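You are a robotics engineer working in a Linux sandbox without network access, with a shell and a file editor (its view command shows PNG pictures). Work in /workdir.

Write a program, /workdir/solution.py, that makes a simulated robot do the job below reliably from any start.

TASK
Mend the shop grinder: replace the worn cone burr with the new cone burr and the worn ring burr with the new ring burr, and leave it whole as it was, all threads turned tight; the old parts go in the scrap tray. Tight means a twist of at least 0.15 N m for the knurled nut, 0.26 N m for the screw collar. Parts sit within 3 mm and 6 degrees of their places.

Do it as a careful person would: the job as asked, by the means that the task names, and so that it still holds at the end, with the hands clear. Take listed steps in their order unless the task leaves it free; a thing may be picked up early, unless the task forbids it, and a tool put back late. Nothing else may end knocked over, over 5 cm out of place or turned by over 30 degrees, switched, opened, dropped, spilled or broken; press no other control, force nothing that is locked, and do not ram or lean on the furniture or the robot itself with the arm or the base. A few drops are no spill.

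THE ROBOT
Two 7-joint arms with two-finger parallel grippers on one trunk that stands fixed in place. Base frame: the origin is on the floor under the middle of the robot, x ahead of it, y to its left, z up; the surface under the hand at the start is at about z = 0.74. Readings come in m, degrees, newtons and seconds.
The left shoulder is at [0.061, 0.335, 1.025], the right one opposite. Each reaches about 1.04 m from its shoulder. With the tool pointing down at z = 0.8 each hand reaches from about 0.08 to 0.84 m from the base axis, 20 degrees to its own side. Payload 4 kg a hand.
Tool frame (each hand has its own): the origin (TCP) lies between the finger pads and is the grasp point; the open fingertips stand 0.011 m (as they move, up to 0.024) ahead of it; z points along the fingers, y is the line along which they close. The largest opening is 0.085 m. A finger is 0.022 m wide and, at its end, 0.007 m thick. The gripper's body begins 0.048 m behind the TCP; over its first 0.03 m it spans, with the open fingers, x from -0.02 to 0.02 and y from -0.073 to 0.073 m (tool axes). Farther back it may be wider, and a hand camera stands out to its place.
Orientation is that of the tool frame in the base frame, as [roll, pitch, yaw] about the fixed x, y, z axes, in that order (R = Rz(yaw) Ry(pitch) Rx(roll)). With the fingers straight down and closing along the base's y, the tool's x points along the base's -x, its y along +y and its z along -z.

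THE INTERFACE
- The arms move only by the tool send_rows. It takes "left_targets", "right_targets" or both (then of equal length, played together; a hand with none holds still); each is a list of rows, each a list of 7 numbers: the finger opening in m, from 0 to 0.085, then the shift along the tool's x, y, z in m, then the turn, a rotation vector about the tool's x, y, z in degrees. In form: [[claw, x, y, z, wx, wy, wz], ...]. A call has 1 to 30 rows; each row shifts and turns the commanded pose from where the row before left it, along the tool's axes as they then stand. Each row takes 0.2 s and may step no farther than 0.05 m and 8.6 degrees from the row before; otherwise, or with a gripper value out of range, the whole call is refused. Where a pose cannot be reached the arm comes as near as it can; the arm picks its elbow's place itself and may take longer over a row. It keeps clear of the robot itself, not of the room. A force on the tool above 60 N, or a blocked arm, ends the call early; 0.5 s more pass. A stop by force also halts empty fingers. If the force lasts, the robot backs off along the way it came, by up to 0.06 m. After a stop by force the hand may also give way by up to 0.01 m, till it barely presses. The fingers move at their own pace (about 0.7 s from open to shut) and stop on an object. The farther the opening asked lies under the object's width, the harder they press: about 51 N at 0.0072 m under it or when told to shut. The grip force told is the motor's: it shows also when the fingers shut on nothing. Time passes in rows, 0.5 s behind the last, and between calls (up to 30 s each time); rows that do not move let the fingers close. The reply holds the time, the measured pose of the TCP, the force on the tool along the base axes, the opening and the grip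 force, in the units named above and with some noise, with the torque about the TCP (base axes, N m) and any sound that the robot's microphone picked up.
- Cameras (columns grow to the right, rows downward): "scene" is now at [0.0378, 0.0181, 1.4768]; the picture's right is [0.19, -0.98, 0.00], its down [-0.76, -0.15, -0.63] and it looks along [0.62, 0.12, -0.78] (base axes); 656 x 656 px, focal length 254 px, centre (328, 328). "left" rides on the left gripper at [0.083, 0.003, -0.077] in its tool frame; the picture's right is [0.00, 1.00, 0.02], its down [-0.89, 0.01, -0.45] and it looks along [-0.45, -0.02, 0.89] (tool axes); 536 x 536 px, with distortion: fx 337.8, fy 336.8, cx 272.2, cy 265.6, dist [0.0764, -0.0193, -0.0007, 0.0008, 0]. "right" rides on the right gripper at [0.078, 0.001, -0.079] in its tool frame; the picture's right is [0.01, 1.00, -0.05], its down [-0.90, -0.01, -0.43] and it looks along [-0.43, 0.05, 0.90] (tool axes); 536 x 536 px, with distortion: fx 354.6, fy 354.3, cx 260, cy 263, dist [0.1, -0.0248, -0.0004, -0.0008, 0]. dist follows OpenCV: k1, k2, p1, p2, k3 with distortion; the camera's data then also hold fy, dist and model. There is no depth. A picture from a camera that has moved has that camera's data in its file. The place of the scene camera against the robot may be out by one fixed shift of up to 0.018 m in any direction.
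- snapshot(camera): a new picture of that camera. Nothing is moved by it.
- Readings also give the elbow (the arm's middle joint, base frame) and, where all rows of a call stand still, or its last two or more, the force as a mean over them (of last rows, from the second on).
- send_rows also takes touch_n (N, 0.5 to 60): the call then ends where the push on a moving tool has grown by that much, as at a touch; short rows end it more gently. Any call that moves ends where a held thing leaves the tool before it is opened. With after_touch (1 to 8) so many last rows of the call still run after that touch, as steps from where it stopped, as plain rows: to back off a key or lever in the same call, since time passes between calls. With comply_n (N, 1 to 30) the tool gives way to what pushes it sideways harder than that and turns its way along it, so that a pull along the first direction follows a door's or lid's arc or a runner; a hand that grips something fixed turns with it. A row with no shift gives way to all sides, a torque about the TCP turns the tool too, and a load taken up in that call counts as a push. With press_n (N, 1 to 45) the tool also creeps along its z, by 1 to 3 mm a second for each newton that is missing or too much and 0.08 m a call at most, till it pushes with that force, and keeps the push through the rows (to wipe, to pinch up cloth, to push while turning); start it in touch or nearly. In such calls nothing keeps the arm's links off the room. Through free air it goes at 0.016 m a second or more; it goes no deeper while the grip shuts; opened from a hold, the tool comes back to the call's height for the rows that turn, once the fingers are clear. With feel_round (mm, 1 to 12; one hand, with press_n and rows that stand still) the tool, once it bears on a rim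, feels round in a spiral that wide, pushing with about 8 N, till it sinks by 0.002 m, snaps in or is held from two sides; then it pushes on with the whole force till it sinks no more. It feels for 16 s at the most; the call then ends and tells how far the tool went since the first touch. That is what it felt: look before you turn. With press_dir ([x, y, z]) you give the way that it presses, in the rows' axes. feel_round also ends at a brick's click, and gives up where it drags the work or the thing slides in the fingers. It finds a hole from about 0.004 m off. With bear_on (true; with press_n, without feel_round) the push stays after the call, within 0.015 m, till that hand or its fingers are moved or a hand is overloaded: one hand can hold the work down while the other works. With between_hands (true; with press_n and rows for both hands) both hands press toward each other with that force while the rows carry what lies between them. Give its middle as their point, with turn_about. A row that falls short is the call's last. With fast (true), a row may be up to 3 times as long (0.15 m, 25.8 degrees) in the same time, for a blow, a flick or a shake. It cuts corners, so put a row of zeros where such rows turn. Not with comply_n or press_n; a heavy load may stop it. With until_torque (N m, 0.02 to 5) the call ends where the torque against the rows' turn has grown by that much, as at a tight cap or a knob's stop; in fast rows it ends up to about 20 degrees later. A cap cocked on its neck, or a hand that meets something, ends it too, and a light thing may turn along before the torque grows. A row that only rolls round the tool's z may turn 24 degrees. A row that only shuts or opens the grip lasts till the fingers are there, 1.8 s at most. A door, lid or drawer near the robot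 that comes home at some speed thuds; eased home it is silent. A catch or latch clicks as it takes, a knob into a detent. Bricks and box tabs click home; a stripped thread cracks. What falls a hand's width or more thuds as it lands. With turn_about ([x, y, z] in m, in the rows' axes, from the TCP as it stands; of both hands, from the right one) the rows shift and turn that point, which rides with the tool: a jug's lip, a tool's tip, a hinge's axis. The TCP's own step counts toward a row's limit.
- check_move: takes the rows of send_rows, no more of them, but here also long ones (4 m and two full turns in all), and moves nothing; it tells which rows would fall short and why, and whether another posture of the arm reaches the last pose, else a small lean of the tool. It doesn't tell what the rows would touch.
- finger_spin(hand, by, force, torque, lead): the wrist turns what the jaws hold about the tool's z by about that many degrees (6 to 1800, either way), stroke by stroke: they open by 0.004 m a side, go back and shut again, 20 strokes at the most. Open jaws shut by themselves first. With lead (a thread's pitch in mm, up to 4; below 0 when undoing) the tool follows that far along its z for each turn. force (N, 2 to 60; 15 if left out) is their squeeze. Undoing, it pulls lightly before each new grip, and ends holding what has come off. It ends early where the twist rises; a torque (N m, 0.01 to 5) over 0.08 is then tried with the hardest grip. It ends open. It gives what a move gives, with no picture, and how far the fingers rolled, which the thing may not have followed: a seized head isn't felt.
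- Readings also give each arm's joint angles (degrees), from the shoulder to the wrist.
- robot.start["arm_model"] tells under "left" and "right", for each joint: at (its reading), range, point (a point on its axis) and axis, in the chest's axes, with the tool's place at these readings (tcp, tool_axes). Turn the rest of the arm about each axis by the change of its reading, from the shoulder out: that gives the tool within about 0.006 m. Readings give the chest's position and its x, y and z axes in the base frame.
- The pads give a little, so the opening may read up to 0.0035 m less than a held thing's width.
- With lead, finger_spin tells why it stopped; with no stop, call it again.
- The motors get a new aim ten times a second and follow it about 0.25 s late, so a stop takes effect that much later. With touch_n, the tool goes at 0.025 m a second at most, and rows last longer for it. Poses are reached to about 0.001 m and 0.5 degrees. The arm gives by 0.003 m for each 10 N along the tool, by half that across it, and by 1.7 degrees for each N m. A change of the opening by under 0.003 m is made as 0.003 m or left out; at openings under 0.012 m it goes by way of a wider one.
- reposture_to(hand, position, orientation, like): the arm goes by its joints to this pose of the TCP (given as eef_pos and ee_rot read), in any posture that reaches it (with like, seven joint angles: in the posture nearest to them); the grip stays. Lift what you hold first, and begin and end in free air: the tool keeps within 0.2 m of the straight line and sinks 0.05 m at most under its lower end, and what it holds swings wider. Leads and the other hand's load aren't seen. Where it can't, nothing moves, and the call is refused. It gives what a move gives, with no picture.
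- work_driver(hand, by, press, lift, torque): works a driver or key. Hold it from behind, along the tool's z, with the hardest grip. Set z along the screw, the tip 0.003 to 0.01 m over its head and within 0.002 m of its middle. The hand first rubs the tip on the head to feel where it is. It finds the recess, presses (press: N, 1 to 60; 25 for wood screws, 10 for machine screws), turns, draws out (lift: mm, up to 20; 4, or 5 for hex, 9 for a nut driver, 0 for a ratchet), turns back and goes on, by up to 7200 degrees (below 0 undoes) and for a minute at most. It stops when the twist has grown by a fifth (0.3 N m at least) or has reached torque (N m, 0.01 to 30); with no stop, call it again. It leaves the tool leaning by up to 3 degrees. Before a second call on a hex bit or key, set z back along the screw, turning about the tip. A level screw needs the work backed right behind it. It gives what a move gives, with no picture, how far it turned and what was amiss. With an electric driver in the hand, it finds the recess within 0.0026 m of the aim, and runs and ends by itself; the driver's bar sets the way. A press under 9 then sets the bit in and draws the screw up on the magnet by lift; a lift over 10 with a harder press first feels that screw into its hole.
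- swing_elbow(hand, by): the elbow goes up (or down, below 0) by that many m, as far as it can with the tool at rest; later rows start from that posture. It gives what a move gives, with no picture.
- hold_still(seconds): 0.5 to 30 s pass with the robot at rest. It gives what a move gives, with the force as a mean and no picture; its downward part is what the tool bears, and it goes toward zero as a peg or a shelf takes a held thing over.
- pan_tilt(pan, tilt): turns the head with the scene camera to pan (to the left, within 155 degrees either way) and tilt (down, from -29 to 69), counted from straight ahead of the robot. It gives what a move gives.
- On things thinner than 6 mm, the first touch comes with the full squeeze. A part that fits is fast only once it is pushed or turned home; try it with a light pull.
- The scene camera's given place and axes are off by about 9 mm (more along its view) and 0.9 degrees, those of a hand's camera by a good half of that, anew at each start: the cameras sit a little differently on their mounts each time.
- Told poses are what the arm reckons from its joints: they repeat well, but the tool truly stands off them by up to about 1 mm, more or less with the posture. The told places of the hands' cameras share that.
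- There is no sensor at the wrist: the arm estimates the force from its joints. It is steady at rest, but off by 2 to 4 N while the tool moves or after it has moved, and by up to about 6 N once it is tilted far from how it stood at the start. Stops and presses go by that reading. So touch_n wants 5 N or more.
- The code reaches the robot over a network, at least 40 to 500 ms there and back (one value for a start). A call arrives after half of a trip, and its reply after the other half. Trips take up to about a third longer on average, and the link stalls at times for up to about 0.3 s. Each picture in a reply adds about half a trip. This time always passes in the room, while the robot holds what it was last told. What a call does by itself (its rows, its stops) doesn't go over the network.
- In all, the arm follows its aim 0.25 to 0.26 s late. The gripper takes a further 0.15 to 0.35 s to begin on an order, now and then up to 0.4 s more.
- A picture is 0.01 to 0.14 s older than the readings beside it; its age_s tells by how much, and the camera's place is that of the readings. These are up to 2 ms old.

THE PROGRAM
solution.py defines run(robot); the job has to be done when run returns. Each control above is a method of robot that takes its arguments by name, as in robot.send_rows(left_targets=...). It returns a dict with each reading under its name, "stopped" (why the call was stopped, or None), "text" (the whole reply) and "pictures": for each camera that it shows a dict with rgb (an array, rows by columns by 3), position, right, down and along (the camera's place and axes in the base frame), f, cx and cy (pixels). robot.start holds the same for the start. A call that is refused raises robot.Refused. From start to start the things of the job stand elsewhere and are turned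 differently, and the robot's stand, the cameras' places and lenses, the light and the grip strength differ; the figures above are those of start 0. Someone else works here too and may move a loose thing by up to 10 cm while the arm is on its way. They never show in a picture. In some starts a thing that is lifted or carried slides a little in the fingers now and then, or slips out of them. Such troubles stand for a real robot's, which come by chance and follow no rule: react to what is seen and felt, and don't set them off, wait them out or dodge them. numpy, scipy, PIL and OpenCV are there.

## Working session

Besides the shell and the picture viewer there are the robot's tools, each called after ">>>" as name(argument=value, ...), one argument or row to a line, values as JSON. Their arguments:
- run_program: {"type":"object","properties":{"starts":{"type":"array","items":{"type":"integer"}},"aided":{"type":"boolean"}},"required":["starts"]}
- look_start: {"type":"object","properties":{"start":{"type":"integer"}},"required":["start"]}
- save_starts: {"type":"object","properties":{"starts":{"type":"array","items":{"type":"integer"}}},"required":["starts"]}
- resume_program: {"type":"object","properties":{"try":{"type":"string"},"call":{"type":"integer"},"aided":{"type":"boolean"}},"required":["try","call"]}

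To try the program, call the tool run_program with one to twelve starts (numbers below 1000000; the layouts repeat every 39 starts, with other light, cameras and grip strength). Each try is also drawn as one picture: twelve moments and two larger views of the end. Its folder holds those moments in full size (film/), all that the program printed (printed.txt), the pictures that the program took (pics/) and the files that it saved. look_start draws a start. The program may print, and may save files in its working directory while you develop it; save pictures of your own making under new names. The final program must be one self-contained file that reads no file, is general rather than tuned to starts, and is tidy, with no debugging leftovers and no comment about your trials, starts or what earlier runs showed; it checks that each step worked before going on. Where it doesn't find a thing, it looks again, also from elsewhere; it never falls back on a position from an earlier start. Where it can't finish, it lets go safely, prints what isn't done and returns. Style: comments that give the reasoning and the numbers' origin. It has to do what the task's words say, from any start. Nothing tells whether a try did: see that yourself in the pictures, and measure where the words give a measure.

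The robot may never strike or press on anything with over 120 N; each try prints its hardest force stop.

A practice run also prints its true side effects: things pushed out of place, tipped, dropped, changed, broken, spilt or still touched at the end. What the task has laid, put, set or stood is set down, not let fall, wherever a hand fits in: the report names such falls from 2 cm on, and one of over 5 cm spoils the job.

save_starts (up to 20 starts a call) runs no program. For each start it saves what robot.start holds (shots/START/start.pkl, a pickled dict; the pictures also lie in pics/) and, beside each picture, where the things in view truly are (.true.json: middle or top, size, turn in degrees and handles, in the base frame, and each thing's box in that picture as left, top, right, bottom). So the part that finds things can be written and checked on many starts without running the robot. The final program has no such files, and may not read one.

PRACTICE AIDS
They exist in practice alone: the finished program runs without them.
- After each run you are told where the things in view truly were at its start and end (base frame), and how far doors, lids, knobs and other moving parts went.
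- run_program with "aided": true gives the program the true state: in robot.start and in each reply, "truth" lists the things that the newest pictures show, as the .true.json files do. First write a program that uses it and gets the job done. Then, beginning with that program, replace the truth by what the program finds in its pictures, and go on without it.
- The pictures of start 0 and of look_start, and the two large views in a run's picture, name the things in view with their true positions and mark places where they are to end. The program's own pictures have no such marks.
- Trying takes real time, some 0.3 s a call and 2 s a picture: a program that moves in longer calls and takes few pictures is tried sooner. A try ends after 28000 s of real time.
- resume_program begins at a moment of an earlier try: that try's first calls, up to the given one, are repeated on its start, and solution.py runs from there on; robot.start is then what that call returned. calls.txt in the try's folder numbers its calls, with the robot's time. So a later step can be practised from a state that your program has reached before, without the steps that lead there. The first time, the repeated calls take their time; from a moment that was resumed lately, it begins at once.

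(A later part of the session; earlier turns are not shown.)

```bash
cd /workdir && cat solution.py && ls dev dev/src && wc -l dev/src/* && cat dev/build.sh
```

```text
def run(robot):
    def step(deg, n=1):
        d = robot.send_rows(left_targets=[[0.046, 0, 0, 0, 0, 0, deg]] + [[0.046, 0, 0, 0, 0, 0, 0]] * n)
        t = [t['yaw'] for t in d['truth'] if t['name'] == 'screw collar']
        return f"({d['left_ee_rot'][2]:.1f} {d['left_wrist_torque'][2]:+.2f} {t[0] if t else ''})"
    print(step(0, 6))
    print('tighten', *[step(1) for _ in range(4)])
    print('undo', *[step(-1) for _ in range(12)])
    print('undo more', *[step(-5) for _ in range(5)])
    print('tighten', *[step(5) for _ in range(5)], *[step(1) for _ in range(11)])
    print('undo', *[step(-1) for _ in range(10)])
    robot.send_rows(left_targets=[[0.07, 0, 0, 0, 0, 0, 0]] * 4)
    raise SystemExit
dev:
__pycache__
build.sh
c1.py
data.py
drill.py
drl.py
ed.py
falls.py
inject.py
lay.py
lg.sh
lib0.py
mont.py
p1.py
p10.py
p2.py
p3.py
p4.py
p5.py
p6.py
p7.py
p8.py
p9.py
replay.sh
src
src_020
src_022
src_024
src_030
sum.py
t_cal.py
t_cal2.py
t_elbow.py
t_fallen0.py
t_fallen1.py
t_find.py
t_hand.py
t_lay.py
t_lid.py
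t_lid2.py
t_map.py
t_mask.py
t_moved.py
t_shape.py
t_slide.py
t_stage.py
t_tip.py
t_wall.py
wrap.py

dev/src:
10_view.py
20_find.py
25_round.py
27_part.py
30_bench.py
40_arm.py
50_job.py
  137 dev/src/10_view.py
   60 dev/src/20_find.py
  175 dev/src/25_round.py
   81 dev/src/27_part.py
  145 dev/src/30_bench.py
  223 dev/src/40_arm.py
  766 dev/src/50_job.py
 1587 total
#!/bin/bash
# dev/build.sh [final]
cd /workdir
if [ "$1" = final ]; then cat dev/src/*.py | grep -v '#dev$' > solution.py; else cat dev/src/*.py dev/wrap.py $1 > solution.py; fi
python -m py_compile solution.py && wc -l solution.py; rm -rf __pycache__
```

```bash
cd /workdir && cat dev/src/50_job*
```

```text
TABLE = 0.74                          # about, by the task; the true height follows from a touch
SWINGS = np.arange(45.0, 316, 15)
MARGIN = 15 * MM                      # kept to everything while travelling
# Degrees each way. From its side any part tips over beyond 45 in all; from its top the ring burr needs 64.
TIPS = {"side": (38, 29), "top": (38,)}
ATTEMPTS = 5                          # at each step
# Where a seat is felt for, along the tool's x and y. The fits take in a part from about 0.8 mm off;
# the jaws centre it along y, so the pattern is longer along x.
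SEARCH = MM * np.array([(0, 0)] + [(side * x, side * y) for x, y in
                                   [(1.1, 0), (0.55, 0.95), (-0.55, 0.95), (2.2, 0), (1.65, 0.95), (-1.65, 0.95),
                                    (0, 1.9), (3.3, 0)] for side in (1, -1)])


class Mender:
    """Does the job with the left arm, which has the grinder and the tray on its side."""

    def __init__(self, robot):
        self.robot = robot
        self.arm = Arm(robot, "left")
        self.axis = None                    # where the grinder's axis meets the table
        self.back = None                    # bearing from the grinder's front to its back
        self.stroke = SWINGS[[0, -1]]       # the swings between which the hand can turn over the grinder
        self.bench = None
        self.to_do = ["all of it"]

    # ---- Finding one's way about ----

    def sight_grinder(self):
        """Find the grinder roughly from the head, then measure its lid with the hand's camera."""
        arm = self.arm
        pan, tilt = self.robot.start["head pan, tilt"]
        for aside in (0, -20, 20):
            if aside:
                arm.claw, arm.mount[:] = OPEN, 0
                arm.move(at(arm.aim, TABLE + 0.45))
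                arm.move(at(arm.shoulder + 0.45 * bearing(pan - 60), TABLE + 0.45), 90)
                self.robot.pan_tilt(pan=pan + aside, tilt=tilt)
            view = View(self.robot.snapshot(camera="scene")["pictures"]["scene"])
            xy, score = find_grinder(view, TABLE, 0.65 * bearing(pan + aside), 0.3)
            dev('coarse', xy, score)  #dev
            if score > (0.25 if aside else 0.33):
                self.axis = at(xy, TABLE)
                self.ready_arm()
                try:
                    return self.calibrate()
                except Trouble as trouble:
                    print(f"Looking again, as {trouble}.")
        raise Trouble("the grinder is not to be seen")

    def ready_arm(self):
        """Bring the hand out over the table with the elbow upright, where it is clear of the wall."""
        arm = self.arm
        azimuth = arm.azimuth(self.axis) - 12
        place = at(arm.shoulder + 0.48 * bearing(azimuth), TABLE + 0.42)
        if self.bench:
            self.travel(place, 180)
        for swing in (np.clip(arm.attitude()[0], SWING_MIN, SWING_MAX), 180):
            try:
                return arm.reposture(place, 180, like=[17 - azimuth, 20, 22, 70, 0, 90, 0])
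            except self.robot.Refused:
                dev('refused')  #dev
                arm.move(place, swing)

    def gaze(self, target, distance, swing, lean=0.0):
        """Look at a point from high above everything."""
        self.arm.move(self.arm.viewpoint(target, distance, swing, lean), swing, lean)
        return self.arm.look()

    def calibrate(self):
        """Measure the lid, and on its round rim how the hand camera truly sits."""
        arm = self.arm
        views = [self.gaze(self.axis + UP * 0.25, 0.27, 180, 20)]
        lid = Part("lid", self.axis, 1.04)
        lid.foot = lid.likeness(views[0], 0.08)[1].foot
        views += [self.gaze(lid.top, 0.19, swing) for swing in (135, 45, 225, 315)]

        def retrace(views):
            # Until the mount is known, each view shows the rim at a place and size of its own.
            lid.traces = []
            for view in views:
                score, guess = lid.likeness(view, 0.035)
                dev('retrace', score, guess.scale)  #dev
                if score > 0.55:
                    guess.trace([view], 2 * MM)
                    lid.traces += guess.traces
            if len(lid.traces) < 4:
                raise Trouble("the grinder's lid is not to be seen")

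        retrace(views)
        adjust([lid], views, [0, 2 * MM], 0.02, 0.05, arm.mount)
        dev('lid', lid.foot, lid.scale, arm.mount, lid.support())  #dev
        # Pictures taken around one axis hardly tell height from size; a touch on the knob does.
        lid.resize(lid.scale)
        knob = lid.foot + UP * (lid.height + tips_ahead(0))
        arm.claw = 0.0
        arm.move(knob + UP * 0.035, 225)
        if not arm.feel(knob - UP * 0.03):
            raise Trouble("the lid's knob is not where it was seen")
        lid.foot = lid.foot + UP * (arm.place - knob)[2]
        arm.move(knob + UP * 0.035)
        arm.claw = OPEN
        views += [self.gaze(lid.top + 0.05 * bearing(arm.azimuth(knob) + side), 0.22, 180) for side in (-60, 60)]
        retrace(views)
        adjust([lid], views, [0, 2 * MM, 1.5 * MM], 0.3 * MM, 0.1, arm.mount)
        lid.resize(lid.scale)
        dev('lid', lid.foot, lid.scale, arm.mount, lid.support()); versus(self, lid)  #dev
        return lid, views

    def survey(self):
        """Find the grinder, the tray and the new burrs, and map what else stands about."""
        Arm(self.robot, "right").move(np.array([0.35, -0.42, 1.18]), 320)   # out of the way
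        lid, views = self.sight_grinder()
        axis = self.axis = lid.foot - UP * lid.seat
        sides, _ = find_box(views, axis + UP * 8 * MM, 0.05, 0.115)   # the plate that it stands on
        self.back = min(sides, key=lambda side: abs(wrap(side - self.arm.azimuth(axis))))
        back, left = bearing(self.back), bearing(self.back + 90)
        tray = None
        for number, (ahead, aside) in enumerate([(-0.15, -0.2), (0, -0.33), (0.1, -0.13), (0.1, 0.13), (-0.15, 0.15),
                                                 (0, 0.15), (0.15, 0.15), (0, 0)]):
            if tray and number >= 5:
                break
            views.append(self.overlook(axis + ahead * back + aside * left))
            tray = find_tray(views[-1], axis + 0.1 * back + 0.1 * left) or tray
        if not tray:
            raise Trouble("the scrap tray is not to be seen")
        sides, _ = find_box(views, axis + UP * 8 * MM, 0.05, 0.115)
        self.back = max(sides, key=lambda side: bearing(side) @ back)
        dev('back', self.back)  #dev

        old = [lid] + [Part(kind, axis, lid.scale, "worn" * ("burr" in kind)) for kind in list(KINDS)[1:]]
        new = [Part(kind, axis, lid.scale, "new") for kind in KINDS if "burr" in kind]
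        hidden = []
        for burr in new:
            places = self.sightings(burr, views, Grid(axis - 0.1 * left, [0.33, 0.42], 1.5 * MM), 3, new)
            if places:
                burr.foot = places[0]
            else:
                hidden.append(burr)
            versus(self, burr)  #dev
        self.bench = Bench(views, axis, bearing(self.back), tray, old + new)
        dump('bench', self.bench.heights, self.bench.bare, axis, self.arm.mount, lid.scale)  #dev
        for burr in hidden:
            self.locate(burr)
        return old, new

    def sightings(self, part, views, grid, agree, parts):
        """Places where `agree` views show a part's outline and no other part is known, the likeliest first."""
        poses = part.poses(grid.centre, 15)
        scores = [np.sort([ndimage.maximum_filter(pose.match(view, grid), 3) for view in views], 0)[-agree:].mean(0)
                  for pose in poses]
        score, which = np.max(scores, 0), np.argmax(scores, 0)
        # The square tabs that hold down the grinder's plate look like a small part on its side.
        known = [(self.axis + 0.076 * part.scale * bearing(self.back + side), 0.012) for side in (-90, 90)]
        known += [(self.axis, 0.06)] + [(other.foot, other.radius) for other in parts if other is not part]
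        for middle, radius in known:
            score[grid.distances(middle) < radius] = 0
        places, enough = [], max(0.8 * score.max(), 0.48) if part.face == "foot" else part.faint
        while score.max() > enough and len(places) < 4:
            xy, best = grid.best(score)
            score[grid.distances(xy) < 0.02] = 0
            pose = poses[which[grid.index(xy)]]
            pose.foot = at(xy, grid.centre[2])
            if part.face == "foot" or self.bench.is_new(pose, best):
                dev('sighting', part.name, xy, best, pose.face)  #dev
                places.append(pose.foot)
        return places

    def overlook(self, target):
        """Look down at a place from above everything, with the hand kept off the walls and the shoulder."""
        arm = self.arm
        for wall in (bearing(self.back), bearing(self.back + 90)):
            target = target - wall * max((target - self.axis) @ wall - 0.15, 0)
        far = np.clip(np.linalg.norm((target - arm.shoulder)[:2]), 0.3, 0.8)
        target = at(arm.shoulder + far * bearing(arm.azimuth(target)), self.axis[2])
        # The camera looks back from beyond the hand; the less the hand leans, the farther out it can stay.
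        lean = min(100 * (far - 0.3), 20)
        arm.claw = OPEN
        self.travel(arm.viewpoint(target, 0.49, 180, lean), 180, lean)
        return arm.look()

    def sight_tray(self):
        middle, along, _ = self.bench.tray
        for target in [middle] + [middle + 0.1 * bearing(self.back + side) for side in (0, 180, 270)]:
            tray = find_tray(self.overlook(target), middle)
            dev('tray', tray, self.bench.tray)  #dev
            if tray:
                return self.bench.set_tray((tray[0], tray[1] * np.sign(tray[1] @ along), tray[2]))
        raise Trouble("the scrap tray is not to be found")

    def inspect(self, part, foot):
        """Look closely at a place from several sides; True if the part is there, which is then measured."""
        arm = self.arm
        for height in np.arange(max(part.height + 0.065, 0.09), TALLEST, 0.02):
            lean = arm.least_lean(foot + UP * height)
            place = arm.place_for(foot, UP * height, 180, lean)
            (low, high), room = self.free_swings(place, 12 * MM, lean)
            if room >= 12 * MM:
                break
        middle = np.clip(180, low + 45, high - 45)
        swings = (middle - 45, middle + 45) if part.face == "foot" else np.linspace(low, high, 3)
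        arm.claw, views = OPEN, []
        for swing in sorted(swings, reverse=bool(arm.attitude()[0] > middle)):
            self.travel(place, swing, lean)
            views.append(arm.look())
        # It may stand on the mat, the tray's floor or the grinder's plate.
        poses = [pose for raised in range(-2, 18, 2) for pose in part.poses(foot + UP * raised * MM, 6)]
        scores = [pose.snap(views, 15 * MM, 0.75 * MM) for pose in poses]
        dev('inspect', part.name, height, [s for s, p in zip(scores, poses) if p.face == 'foot'], {f: round(max(s for s, p in zip(scores, poses) if p.face == f), 2).item() for f in {p.face for p in poses}})  #dev
        seen = poses[np.argmax(scores)]
        if max(scores) < (part.faint if seen.face == "side" else 0.45):
            return False
        if seen.face != "foot":
            part.rest(seen.face)
            part.foot, part.yaw = seen.foot, seen.yaw
            dev('FALLEN', part.name, part.face, part.foot, part.yaw)  #dev
            return True
        adjust([seen], views, [1.5 * MM, MM], 2 * MM, 0.002)
        dev('inspect dz', (seen.foot[2] - foot[2]) / MM, seen.support())  #dev
        if any(np.linalg.norm(seen.top - other.top) < 6 * MM for other in self.bench.parts if other is not part):
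            return False
        if part.kind == "cone burr":
            # Its slot shows as 9.1 by 6.3 mm; on the shaft the long sides face the grinder's front and back.
            sides, offsets = find_box(views, seen.top, 2.6 * MM, 6.5 * MM)
            spans = (offsets[:2] + offsets[2:]) / part.scale / MM
            dev('slot', spans, sides[np.argmin(spans)])  #dev
            if abs(spans.mean() - 7.7) > 1.4 or abs(np.ptp(spans) - 2.8) > 1.2:
                return False
            part.yaw = sides[np.argmin(spans)] - self.back
        part.rest("foot")
        # The height as seen and as expected are both good to about a millimetre.
        raised = seen.foot[2] - foot[2]
        part.foot = seen.foot - UP * raised / 2 * (abs(raised) < 2.8 * MM)
        versus(self, part)  #dev
        return True

    def locate(self, part):
        """Make sure of where a part stands on the table: it may have fallen, or someone may have moved it."""
        last = at(part.foot, self.axis[2])
        if np.linalg.norm(last - self.axis) > 0.05:
            part.foot = last
            if self.inspect(part, last):
                return
        views = []
        for number, half in enumerate((0.13, 0.2, 0.32, 0.5)):
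            views += [self.overlook(last + 0.45 * half * bearing(side + 60 * number)) for side in (0, 120, 240)]
            for place in self.sightings(part, views, Grid(last, half, 1.5 * MM), 2, self.bench.parts):
                if self.inspect(part, place):
                    return
        part.rest(None)   # it may have been knocked over
        raise Trouble(f"the {part.name} is not to be found")

    # ---- Moving among the things on the table ----

    def gap(self, place, axes, opening, but=None):
        """Room left around the hand, and what it holds, at a pose."""
        arm, balls = self.arm, hand_balls(opening)
        if arm.held:
            edge = rim(arm.hold, arm.held.radius, np.arange(16) * np.pi / 8)
            balls = np.vstack([balls, np.column_stack([edge, np.zeros(16)])])
        balls[:, :3] = place + balls[:, :3] @ axes.T
        return self.bench.gap(balls, but or arm.held) if self.bench else np.inf

    def room(self, place, swing, lean, opening, but=None):
        """The same for a posture, and for the arm too.

        The elbow is kept 7 cm inside the table's edge by the wall, and the wrist 0.3 m from the
        shoulder; nearer, the folded arm would strike out backward.
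        """
        arm = self.arm
        axes = arm.posture(place, swing, lean)
        elbow = (arm.elbow_at(place, swing) - self.axis) @ bearing(self.back + 90)
        return min(self.gap(place, axes, opening, but), self.bench.left_edge - 0.07 - elbow,
                   np.linalg.norm(place - WRIST * axes[:, 2] - arm.shoulder) - 0.3)

    def best_swing(self, point, offset, opening, swings=SWINGS, lean=0.0, but=None):
        """The swing with least lean and most room; among equals, the one nearest mid-range."""
        def merit(swing):
            place = self.arm.place_for(point, offset, swing, lean)
            room = self.room(place, swing, lean, opening, but)
            return min(room, 0.025) - self.arm.least_lean(place) * 5 * MM - abs(swing - 180) * 1e-5
< truncated lines 283-441 >
...#dev
        # A tilt above zero raises the end on the camera's side.
        angle = tip if abs(wrap(arm.twist)) > 90 else -tip
        if room < 0 or not self.set_down(spot, swing):
            raise Trouble(f"there is no room to stand up the {part.name}")
        arm.shift(arm.place + UP * 4 * MM)   # the fingers' corners dip as they tilt
        arm.tilt(part.in_jaws, -angle)
        if arm.grip(part):
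            arm.shift(arm.aim + UP * 0.025, 10 * MM)
            arm.tilt(part.in_jaws, 2 * angle)
            arm.feel(arm.aim - UP * 0.04)
            arm.release()
            part.foot, angle = spot, -angle
        arm.shift(arm.aim - arm.aim_axes[:, 2] * 0.06, 10 * MM)
        arm.tilt(np.zeros(3), angle)
        dev('tipped elbow', arm.elbow_drift())  #dev

    def set_down(self, foot, swing, lean=0.0, slack=7 * MM):
        """Stand the held part at a place; False, and still holding it, if something is in the way."""
        arm, part = self.arm, self.arm.held
        place = arm.place_for(foot, arm.hold, swing, lean)
        self.travel(place + UP * 0.1, swing, lean)
        self.go(place + UP * 0.05, swing, lean, 10 * MM)
        borne = self.lower(place, 12 * MM)
        dev('set', part.name, borne, (arm.place - place) / MM)  #dev
        if not (borne and self.sunk_to(foot[2] + slack)):
            self.go(arm.aim + UP * 0.03, swing, lean)
            return False
        arm.release()
        versus(self, part)  #dev
        return True

    def park(self, lean=0.0, swings=SWINGS):
        """Stand the held part on a bare place of the table."""
        arm, part = self.arm, self.arm.held
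        slack = 7 * MM
        for wanted in (12 * MM, 0):
            for spot in self.bench.spots(part, arm.shoulder):
                swing = self.best_swing(spot, arm.hold, part.opening, swings, lean)
                place = arm.place_for(spot, arm.hold, swing, lean)
                if self.room(place, swing, lean, part.opening) > wanted:
                    if self.set_down(spot, swing, lean, slack):
                        return self.withdraw(part)
                    slack += 6 * MM   # if it is held up at one place after another, it hangs lower than was seen
        raise Trouble(f"there is no room for the {part.name}")

    def scrap(self):
        """Stand the held burr in the tray, the ring toward one end and the cone toward the other."""
        arm, bench, part = self.arm, self.bench, self.arm.held
        middle, along, _ = bench.tray
        # The tray is about 140 by 100 mm inside, and its floor 4 mm thick.
        spot = at(middle + along * (0.02 if part.kind == "ring burr" else -0.036), self.axis[2] + 4 * MM)
        if self.set_down(spot, self.best_swing(spot, arm.hold, part.opening)):
            self.withdraw(part)
        else:
            self.park()
        self.sight_tray()
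        if not bench.in_tray(part):
            raise Trouble(f"the {part.name} is not in the tray")

    # ---- Work on the grinder ----

    def find_axis(self, nut):
        """Refine the grinder's axis on the nut, which sits on the shaft itself."""
        arm = self.arm
        place = nut.top + UP * 0.045
        (low, high), _ = self.free_swings(place, 5 * MM)
        arm.claw, views = OPEN, []
        for swing in np.linspace(high, low, 4):
            self.travel(place, swing)
            views.append(arm.look())
        face = Round(KINDS["nut"][0][1:], KINDS["nut"][1], nut.foot, nut.scale)
        score = face.snap(views, 6 * MM, 0.5 * MM)
        adjust([face], views, [2 * MM, MM], 2 * MM, 0.02)
        dev('axis', score, (face.foot - nut.foot) / MM, face.scale, face.support())  #dev
        if score > 0.3 and np.linalg.norm((face.foot - self.axis)[:2]) < 2.5 * MM:
            self.axis[:2] = face.foot[:2]
        self.stroke, _ = self.free_swings(nut.top + UP * 0.035, 5 * MM)
        dev('stroke', self.stroke)  #dev

    def on_grinder(self, part):
        """Whether a part sits on the grinder; if so, it is measured.

        The hopper would tip under a finger, so it is looked at. The others are told from the round
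        parts below them by resting the half-shut fingers on their top, which repeats to 0.3 mm.
        """
        arm = self.arm
        foot = at(self.axis, part.home or self.axis[2] + part.seat)
        if np.linalg.norm((part.foot - foot)[:2]) > 0.05:
            return False
        part.foot = foot
        if part.kind == "hopper":
            return self.inspect(part, foot)
        arm.claw = max(part.width - 11 * MM, 14 * MM)
        place = foot + UP * (part.height + tips_ahead(arm.claw))
        self.travel(place + UP * (part.entry + 0.02), np.mean(self.stroke))
        touched = self.lower(place, 6.5 * MM)
        dev('top', part.name, touched, (arm.place - place) / MM)  #dev
        if touched:
            part.foot = foot + UP * (arm.place - place)[2]
        self.go(arm.aim + UP * 0.025)
        return touched

    def sits_home(self, part, slack=1.5 * MM):
        """Whether a part sits as low as it did at first; the hopper's height is only seen, not felt."""
        return (self.on_grinder(part) and part.foot[2] < part.home + slack + MM * (part.kind == "hopper")
                and np.linalg.norm((part.foot - self.axis)[:2]) < 2.5 * MM)

    def unscrew(self, part):
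        """Turn the held part off its thread, stroke by stroke, until it follows a light pull."""
        arm, place, foot = self.arm, self.arm.aim, part.foot
        low, high = self.stroke
        lead = THREADS[part.kind][0] * MM * (high - low) / 360
        for run in np.arange(lead, 1.5 * LONGEST_THREAD, lead):
            rise = UP * min(run, LONGEST_THREAD)
            arm.move(place + rise, high)
            before = arm.place
            arm.shift(place + rise + UP * 5 * MM, 2.5 * MM)
            dev('pull', (arm.place - before)[2] / MM)  #dev
            if (arm.place - before)[2] > 2 * MM:
                part.thread = part.thread or foot[2] + rise[2] - lead / 2 - part.home
                return
            arm.shift(place + rise)
            arm.release()
            arm.move(place + rise, low)
            part.foot = foot + rise
            if not arm.grip(part):
                break
        raise Trouble(f"the {part.name} does not come off its thread")

    def take_off(self, part):
        """Lift a part off the grinder; False if the jaws do not find it."""
        arm = self.arm
        part.home = part.home or part.foot[2]
        swing = self.best_swing(part.foot + UP * part.waist, part.in_jaws, part.opening, but=part)
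        if not self.take_hold(part, self.stroke[0] if part.kind in THREADS else swing):
            return False
        if part.kind in THREADS:
            self.unscrew(part)
        arm.shift(arm.aim + UP * 6 * MM, 1.5 * MM)
        self.go(arm.aim + UP * (part.entry + 0.015), step=5 * MM)
        return True

    def line_up(self, foot, swing):
        """Bring the held part down to just over a place.

        The joints stick and slip by up to a millimetre, so each step makes up for half of the miss.
        """
        arm = self.arm
        place = arm.place_for(foot, arm.hold, swing)
        self.go(place + UP * 10 * MM, swing, step=5 * MM)
        for short in (7, 5.5, 4.5, 4, 3.5, 3, 2.5):
            miss = at(foot - arm.held_foot(), 0)
            if short < 5 and np.linalg.norm(miss) < 0.35 * MM:
                break
            arm.shift(at(arm.aim + miss / 2, place[2] + short * MM))
        dev('lined', short, (arm.held_foot() - foot) / MM)  #dev

    def seat(self, part):
        """Lower the held part into its place, or onto its thread, feeling about if it lands on an edge."""
        arm = self.arm
        foot, entry = at(self.axis, part.home + part.thread), at(self.axis, part.home + part.entry)
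        swing = self.stroke[1] if part.kind in THREADS else 180
        if part.kind in ("lid", "hopper", "cone burr"):
            # These go back turned as they were; the cone's slot fits both ways round.
            for _ in range(3):
                swing = -arm.twist - arm.azimuth(arm.place_for(foot, arm.hold, swing))
                swing = np.clip(180 + wrap(swing - 180, 180 if part.kind == "cone burr" else 360), SWING_MIN, SWING_MAX)
        self.travel(arm.place_for(at(foot, max(entry[2], self.axis[2] + 0.175) + 0.02), arm.hold, swing), swing)
        # It is in once it is past half way; the cone may still land on the shaft's flats, 21 mm up.
        low_enough = foot[2] + np.clip((entry - foot)[2] / 2, 1.8 * MM, 10 * MM)
        for number, aside in enumerate(SEARCH):
            twist = (0, 4, -4)[number % 3] if part.kind == "cone burr" else 0
            self.line_up(entry + at(arm.axes[:, :2] @ aside, 1.5 * MM), swing + twist)
            arm.feel(arm.aim + UP * (foot[2] - arm.held_foot()[2] - 6 * MM))
            dev('seat', part.name, aside / MM, (arm.held_foot() - foot) / MM)  #dev
            if self.sunk_to(low_enough):
                return
        raise Trouble(f"the {part.name} does not go into its place")

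    def turn_in(self, place, swing):
        """One stroke down a thread; True if it ends at the stop.

        The torque reading jumps by up to 0.3 N m on its own, so a stop counts only if the next try
        gets no further.
        """
        arm = self.arm
        reached = np.inf
        while arm.move(place, swing, until_torque=0.28):
            if arm.attitude()[0] > reached - 8:
                return True
            reached = arm.attitude()[0]
        return False

    def tighten(self, part, place):
        """Twist a part tight; True if the wrist felt it. Weak or slippery pads may need the smaller margin."""
        arm = self.arm
        pitch, tight = THREADS[part.kind]
        for margin in (0.2, 0.1):
            arm.move(place, np.mean(self.stroke) + 40)
            stopped = arm.read(self.robot.finger_spin(hand="left", by=80, force=40, torque=tight + margin, lead=pitch))
            arm.adopt()
            arm.jaws(part.opening)
            if "torque asked" in (stopped or ""):
                return True
        return False

    def screw_down(self, part):
        """Run the held part down its thread and, once it sits as low as before, tighten it."""
        arm = self.arm
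        low, high = self.stroke
        lead = THREADS[part.kind][0] * MM / 360
        # The hand keeps 1 mm (3 N) ahead of the part, so that the thread catches.
        begin, run, stops = at(self.axis, arm.place[2] - MM), 0.0, 0
        while run < part.thread + 4 * MM and stops < 3:
            place = begin - UP * min(run + lead * (high - low), part.thread - MM)
            at_stop = self.turn_in(place, low)
            run, stops = run + lead * (high - arm.attitude()[0]), stops + at_stop
            arm.release()
            dev('turned', part.name, round(run / MM, 2), 'of', round(part.thread / MM, 2), at_stop)  #dev
            if at_stop or run > part.thread + 1.5 * MM:
                self.withdraw(part)
                # One turn is 0.75 mm or more; a stop that stays where it is needs less proof.
                home = self.sits_home(part, 0.45 * MM * max(stops, 1))
                place = arm.place_for(part.foot + UP * part.waist, part.in_jaws, 180)
                arm.jaws(part.opening)
                self.lower(place)
                if home and self.tighten(part, place):
                    return
            arm.move(place, high)
            if not arm.grip(part):
                break
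        raise Trouble(f"the {part.name} does not get tight")

    def put_on(self):
        """Fit the held part to the grinder."""
        part = self.arm.held
        self.seat(part)
        if part.kind in THREADS:
            self.screw_down(part)
        else:
            self.arm.release()
        self.withdraw(part)
        if not self.sits_home(part):
            raise Trouble(f"the {part.name} does not sit right")
        versus(self, part)  #dev

    # ---- The job ----

    def stand_back(self):
        """After a mishap: get the hand empty and clear."""
        arm = self.arm
        if not arm.held:
            arm.jaws(arm.claw + 10 * MM)
        elif arm.feel(arm.aim + UP * 10 * MM):
            arm.release()   # it is stuck on the grinder
        self.go(arm.aim + UP * 0.04, *arm.attitude(), 5 * MM)
        if arm.held:
            self.park()

    def carry(self, part, deliver):
        """Fetch a part from wherever it is and deliver it; after a mishap, begin anew."""
        for attempt in range(ATTEMPTS):
            try:
                if attempt:
                    self.stand_back()
                dev('carry', part.name, attempt, 'elbow', self.arm.elbow_drift())  #dev
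                if not -0.07 < self.arm.elbow_drift() < 0.015:
                    self.ready_arm()
                if not (self.on_grinder(part) and self.take_off(part)):
                    self.pick_up(part)
                return deliver()
            except Trouble as trouble:
                print(f"Beginning this step anew, as {trouble}.")
        raise Trouble(f"the {part.name} gave trouble {ATTEMPTS} times")

    def discard(self, part):
        """Take a worn burr to the tray. Once it is out of the grinder, trouble with it holds up nothing else."""
        try:
            self.sight_tray()
            self.carry(part, self.scrap)
        except Trouble as trouble:
            self.stand_back()
            if self.on_grinder(part):
                raise
            print(f"The {part.name} is not set down in the tray, as {trouble}.")

    def mend(self):
        old, new = self.survey()
        fresh = {part.kind: part for part in old + new}
        self.to_do = [f"take off the {part.name}" for part in old]
        self.to_do += [f"fit the {fresh[part.kind].name}" for part in reversed(old)]
        for part in old:
            if part.kind == "collar":
                self.find_axis(fresh["nut"])
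            if fresh[part.kind] is part:
                self.carry(part, self.park)
            else:
                self.discard(part)
            self.to_do.pop(0)
        for part in reversed(old):
            fresh[part.kind].home = part.home
            self.carry(fresh[part.kind], self.put_on)
            self.to_do.pop(0)
        self.travel(self.axis + 0.15 * bearing(self.back - 100) + UP * 0.42, 180)

    def give_up(self):
        """Put down what the hand may still hold, and raise it clear of everything."""
        arm = self.arm
        try:
            self.stand_back()
        except Trouble:
            if arm.held:
                part = arm.part_with()
                arm.feel(at(arm.aim, self.axis[2]), 5 * MM)
                arm.jaws(part.opening)
        arm.move(at(arm.aim, TABLE + 0.42), *arm.attitude())


def run(robot):
    mender = Mender(robot)
    try:
        mender.mend()
    except (Trouble, robot.Refused) as trouble:
        print(f"Stopped, as {trouble}. Not done: {', '.join(mender.to_do)}.")
        mender.give_up()
```

```bash
cd /workdir && sed -n 275,450p dev/src/50_job.py
```

```text
                   np.linalg.norm(place - WRIST * axes[:, 2] - arm.shoulder) - 0.3)

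    def best_swing(self, point, offset, opening, swings=SWINGS, lean=0.0, but=None):
        """The swing with least lean and most room; among equals, the one nearest mid-range."""
        def merit(swing):
            place = self.arm.place_for(point, offset, swing, lean)
            room = self.room(place, swing, lean, opening, but)
            return min(room, 0.025) - self.arm.least_lean(place) * 5 * MM - abs(swing - 180) * 1e-5
        return max(swings, key=merit)

    def free_swings(self, place, room, lean=0.0):
        """The widest range of swings, a quarter turn at least, that leaves the open hand that much room
        at a place or as much as there is; and the room that it leaves."""
        gaps = np.array([self.room(place, swing, lean, OPEN) for swing in SWINGS])
        room = min(room, ndimage.minimum_filter1d(gaps, 7)[3:-3].max())
        runs, _ = ndimage.label(gaps >= room)
        return SWINGS[runs == np.argmax(np.bincount(runs)[1:]) + 1][[0, -1]], room

    def go(self, place, swing=None, lean=0.0, step=30 * MM):
        """A move through free air."""
        stopped = self.arm.move(place, swing, lean, step)
        if stopped:
            raise Trouble(f"the arm was stopped ({stopped})")

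    def travel(self, place, swing, lean=0.0):
        """Go up, over and down to a place; over at the lowest level that clears everything."""
        arm = self.arm
        way = [(arm.aim, arm.aim_axes)] + arm.path(place, swing, lean, 10 * MM)
        level = max(arm.aim[2], place[2])
        opening = max(arm.claw, arm.width)
        while min(self.gap(at(mark, level), axes, opening) for mark, axes in way) < MARGIN:
            level += 10 * MM
            if level > self.axis[2] + TALLEST + 0.12:
                break
        dev('travel', place, swing, lean, 'level', round(level - self.axis[2], 3))  #dev
        if level > arm.aim[2] + MM:
            self.go(at(arm.aim, level), *arm.attitude())
        self.go(at(place, level), swing, lean)
        if level < place[2] + MM:
            return
        if self.gap(place, arm.aim_axes, opening) > 0:
            self.go(place, swing, lean)
        elif arm.feel(place, 5 * MM):
            arm.shift(arm.aim + UP * 10 * MM)

    def lower(self, place, beyond=0.0):
        """Come down to a place, or a little beyond; True if something bore the hand up."""
        arm = self.arm
        way = (place - arm.aim) / np.linalg.norm(place - arm.aim)
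        # The joints stick by up to a millimetre; what they lag is made up for on the last stretch.
        for short in (16 * MM, 8 * MM):
            if way @ (place - arm.aim) > short + MM:
                if arm.feel(place - way * short, 5 * MM):
                    return True
                axes = arm.aim_axes
                arm.adopt()
                arm.send([(place - way * (short - 2 * MM), axes)])
        return arm.feel(place + way * beyond)

    def withdraw(self, part):
        """Draw the open fingers back over the part's top."""
        arm = self.arm
        self.go(arm.aim - arm.aim_axes[:, 2] * (part.height - part.waist + 0.03), *arm.attitude(), 10 * MM)

    def take_hold(self, part, swing, lean=0.0):
        """Lower the open fingers around a part and grip it; False, with the hand drawn back, if that fails."""
        arm = self.arm
        place = arm.place_for(part.foot + UP * part.waist, part.in_jaws, swing, lean)
        dev('pick', part.name, swing, lean, self.room(place, swing, lean, part.opening, part))  #dev
        arm.claw = part.opening
        self.travel(place - arm.posture(place, swing, lean)[:, 2] * (part.height - part.waist + 0.04), swing, lean)
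        if self.lower(place):
            arm.shift(arm.place + UP * 2 * MM)   # the fingertips come forward as they shut
        while arm.place[2] - place[2] < 4.5 * MM:
            if arm.grip(part):
                return True
            arm.shift(arm.aim + UP * 2.5 * MM)   # fingers that are too deep shut on what is wider below
        self.withdraw(part)
        return False

    def check_hold(self):
        """See whether the held part has slid down in the fingers, and allow for it. This is good to a millimetre."""
        arm, part = self.arm, self.arm.held
        view = arm.look()
        # From so near the clear hopper hardly shows, but the knob of the finger guard inside it does.
        rims = ([(8, 72)], None) if part.kind == "hopper" else KINDS[part.kind][:2]
        slides = np.arange(-3, 15, 0.5) * MM
        scores = [Round(*rims, arm.held_foot() - UP * slide, part.scale).snap([view], MM, 0.5 * MM) for slide in slides]
        slide = slides[np.argmax(scores)]
        dev('slide', part.name, slide / MM, max(scores))  #dev
        if max(scores) > 0.33 and slide > 1.75 * MM:
            arm.hold = arm.hold - slide * UP @ arm.axes

    def sunk_to(self, height):
        """Whether the foot of the held part is below a height; a part that has slid stops the hand early."""
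        if self.arm.held_foot()[2] > height:
            self.check_hold()
        return self.arm.held_foot()[2] <= height

    # ---- Work on the table ----

    def approach(self, part, missed):
        """Swing and lean for taking a part from the table; the hand leans only where reach or room demand it."""
        arm = self.arm
        waist = part.foot + UP * part.waist
        swings = SWINGS[np.abs(wrap(SWINGS - missed, 180)) > 25] if missed else SWINGS
        if part.face == "side":
            # The jaws close across it.
            swings = (part.yaw - arm.azimuth(waist)) % 180 + np.array([0, 180])
            swings = swings[(swings > SWING_MIN) & (swings < SWING_MAX)]
        elif part.kind in ("lid", "hopper"):
            # The wrist must have enough of its turn left to put these back the way they were.
            swings = swings[np.abs(wrap(swings + arm.azimuth(waist) - arm.azimuth(self.axis) - part.yaw - 180)) < 135]
        least = arm.least_lean(waist + UP * 0.025)
        ways = []
        for lean in np.arange(least, max(least + 1, 46), 15):
            # A standing part needs the closing line level.
            choice = [180] if lean > 8 and part.face != "side" else swings
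            swing = self.best_swing(waist, part.in_jaws, part.opening, choice, lean, part)
            room = self.room(arm.place_for(waist, part.in_jaws, swing, lean), swing, lean, part.opening, part)
            ways.append((min(room, 0) - 0.3 * MM * lean, swing, lean))
        return max(ways)[1:]

    def pick_up(self, part):
        """Take a part from the table, so that both it and the hand are upright."""
        arm, missed = self.arm, None
        for _ in range(ATTEMPTS + 2):
            self.locate(part)
            swing, lean = self.approach(part, missed)
            if not self.take_hold(part, swing, lean):
                missed = swing
                continue
            self.go(arm.aim + UP * 0.02, swing, lean, 10 * MM)
            if lean:
                self.park(lean, [swing])   # where an upright hand gets at it
            elif part.face != "foot":
                self.tip_over(part)
            else:
                return
        raise Trouble(f"the {part.name} could not be picked up")

    def tipping_room(self, spot, swing, tip):
        """Room for the hand and the elbow, and reach for the wrist, while the hand tilts both ways over a place."""
        arm, part = self.arm, self.arm.held
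        upright = arm.place_for(spot, arm.hold, swing)
        rooms = [MARGIN]
        for angle in (-tip, 0, tip):
            place, axes = tilted(upright, arm.posture(upright, swing), part.in_jaws, angle)
            wrist = place - WRIST * axes[:, 2]
            far = np.linalg.norm(wrist - arm.shoulder)
            # The elbow runs up to 12 cm ahead of a wrist that goes sideways.
            elbow = ((wrist + arm.shoulder) / 2 - self.axis) @ bearing(self.back + 90) + 0.12
            rooms += [self.gap(place, axes, part.opening), (far - 0.3) / 6, (REACH - far) / 3,
                      (self.bench.left_edge - 0.07 - elbow) / 3]
        return min(rooms)

    def tip_over(self, part):
        """Turn a fallen part, held in the hand, from its top onto its side or from its side onto its foot.

        It is put down where there is room, taken again with the hand tilted one way, and put down
        with the hand tilted the other way, from where it tips the last few degrees by itself.
        """
        arm = self.arm
        ways = [(self.tipping_room(*way), *way)
                for way in product(self.bench.spots(part, arm.shoulder), SWINGS, TIPS[part.face])]
        room, spot, swing, tip = max(ways, key=lambda way: (way[0] > 0, way[0] + way[3] * MM))
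        dev('tip', spot, swing, tip, room)  #dev
        # A tilt above zero raises the end on the camera's side.
        angle = tip if abs(wrap(arm.twist)) > 90 else -tip
        if room < 0 or not self.set_down(spot, swing):
            raise Trouble(f"there is no room to stand up the {part.name}")
        arm.shift(arm.place + UP * 4 * MM)   # the fingers' corners dip as they tilt
        arm.tilt(part.in_jaws, -angle)
        if arm.grip(part):
            arm.shift(arm.aim + UP * 0.025, 10 * MM)
            arm.tilt(part.in_jaws, 2 * angle)
```

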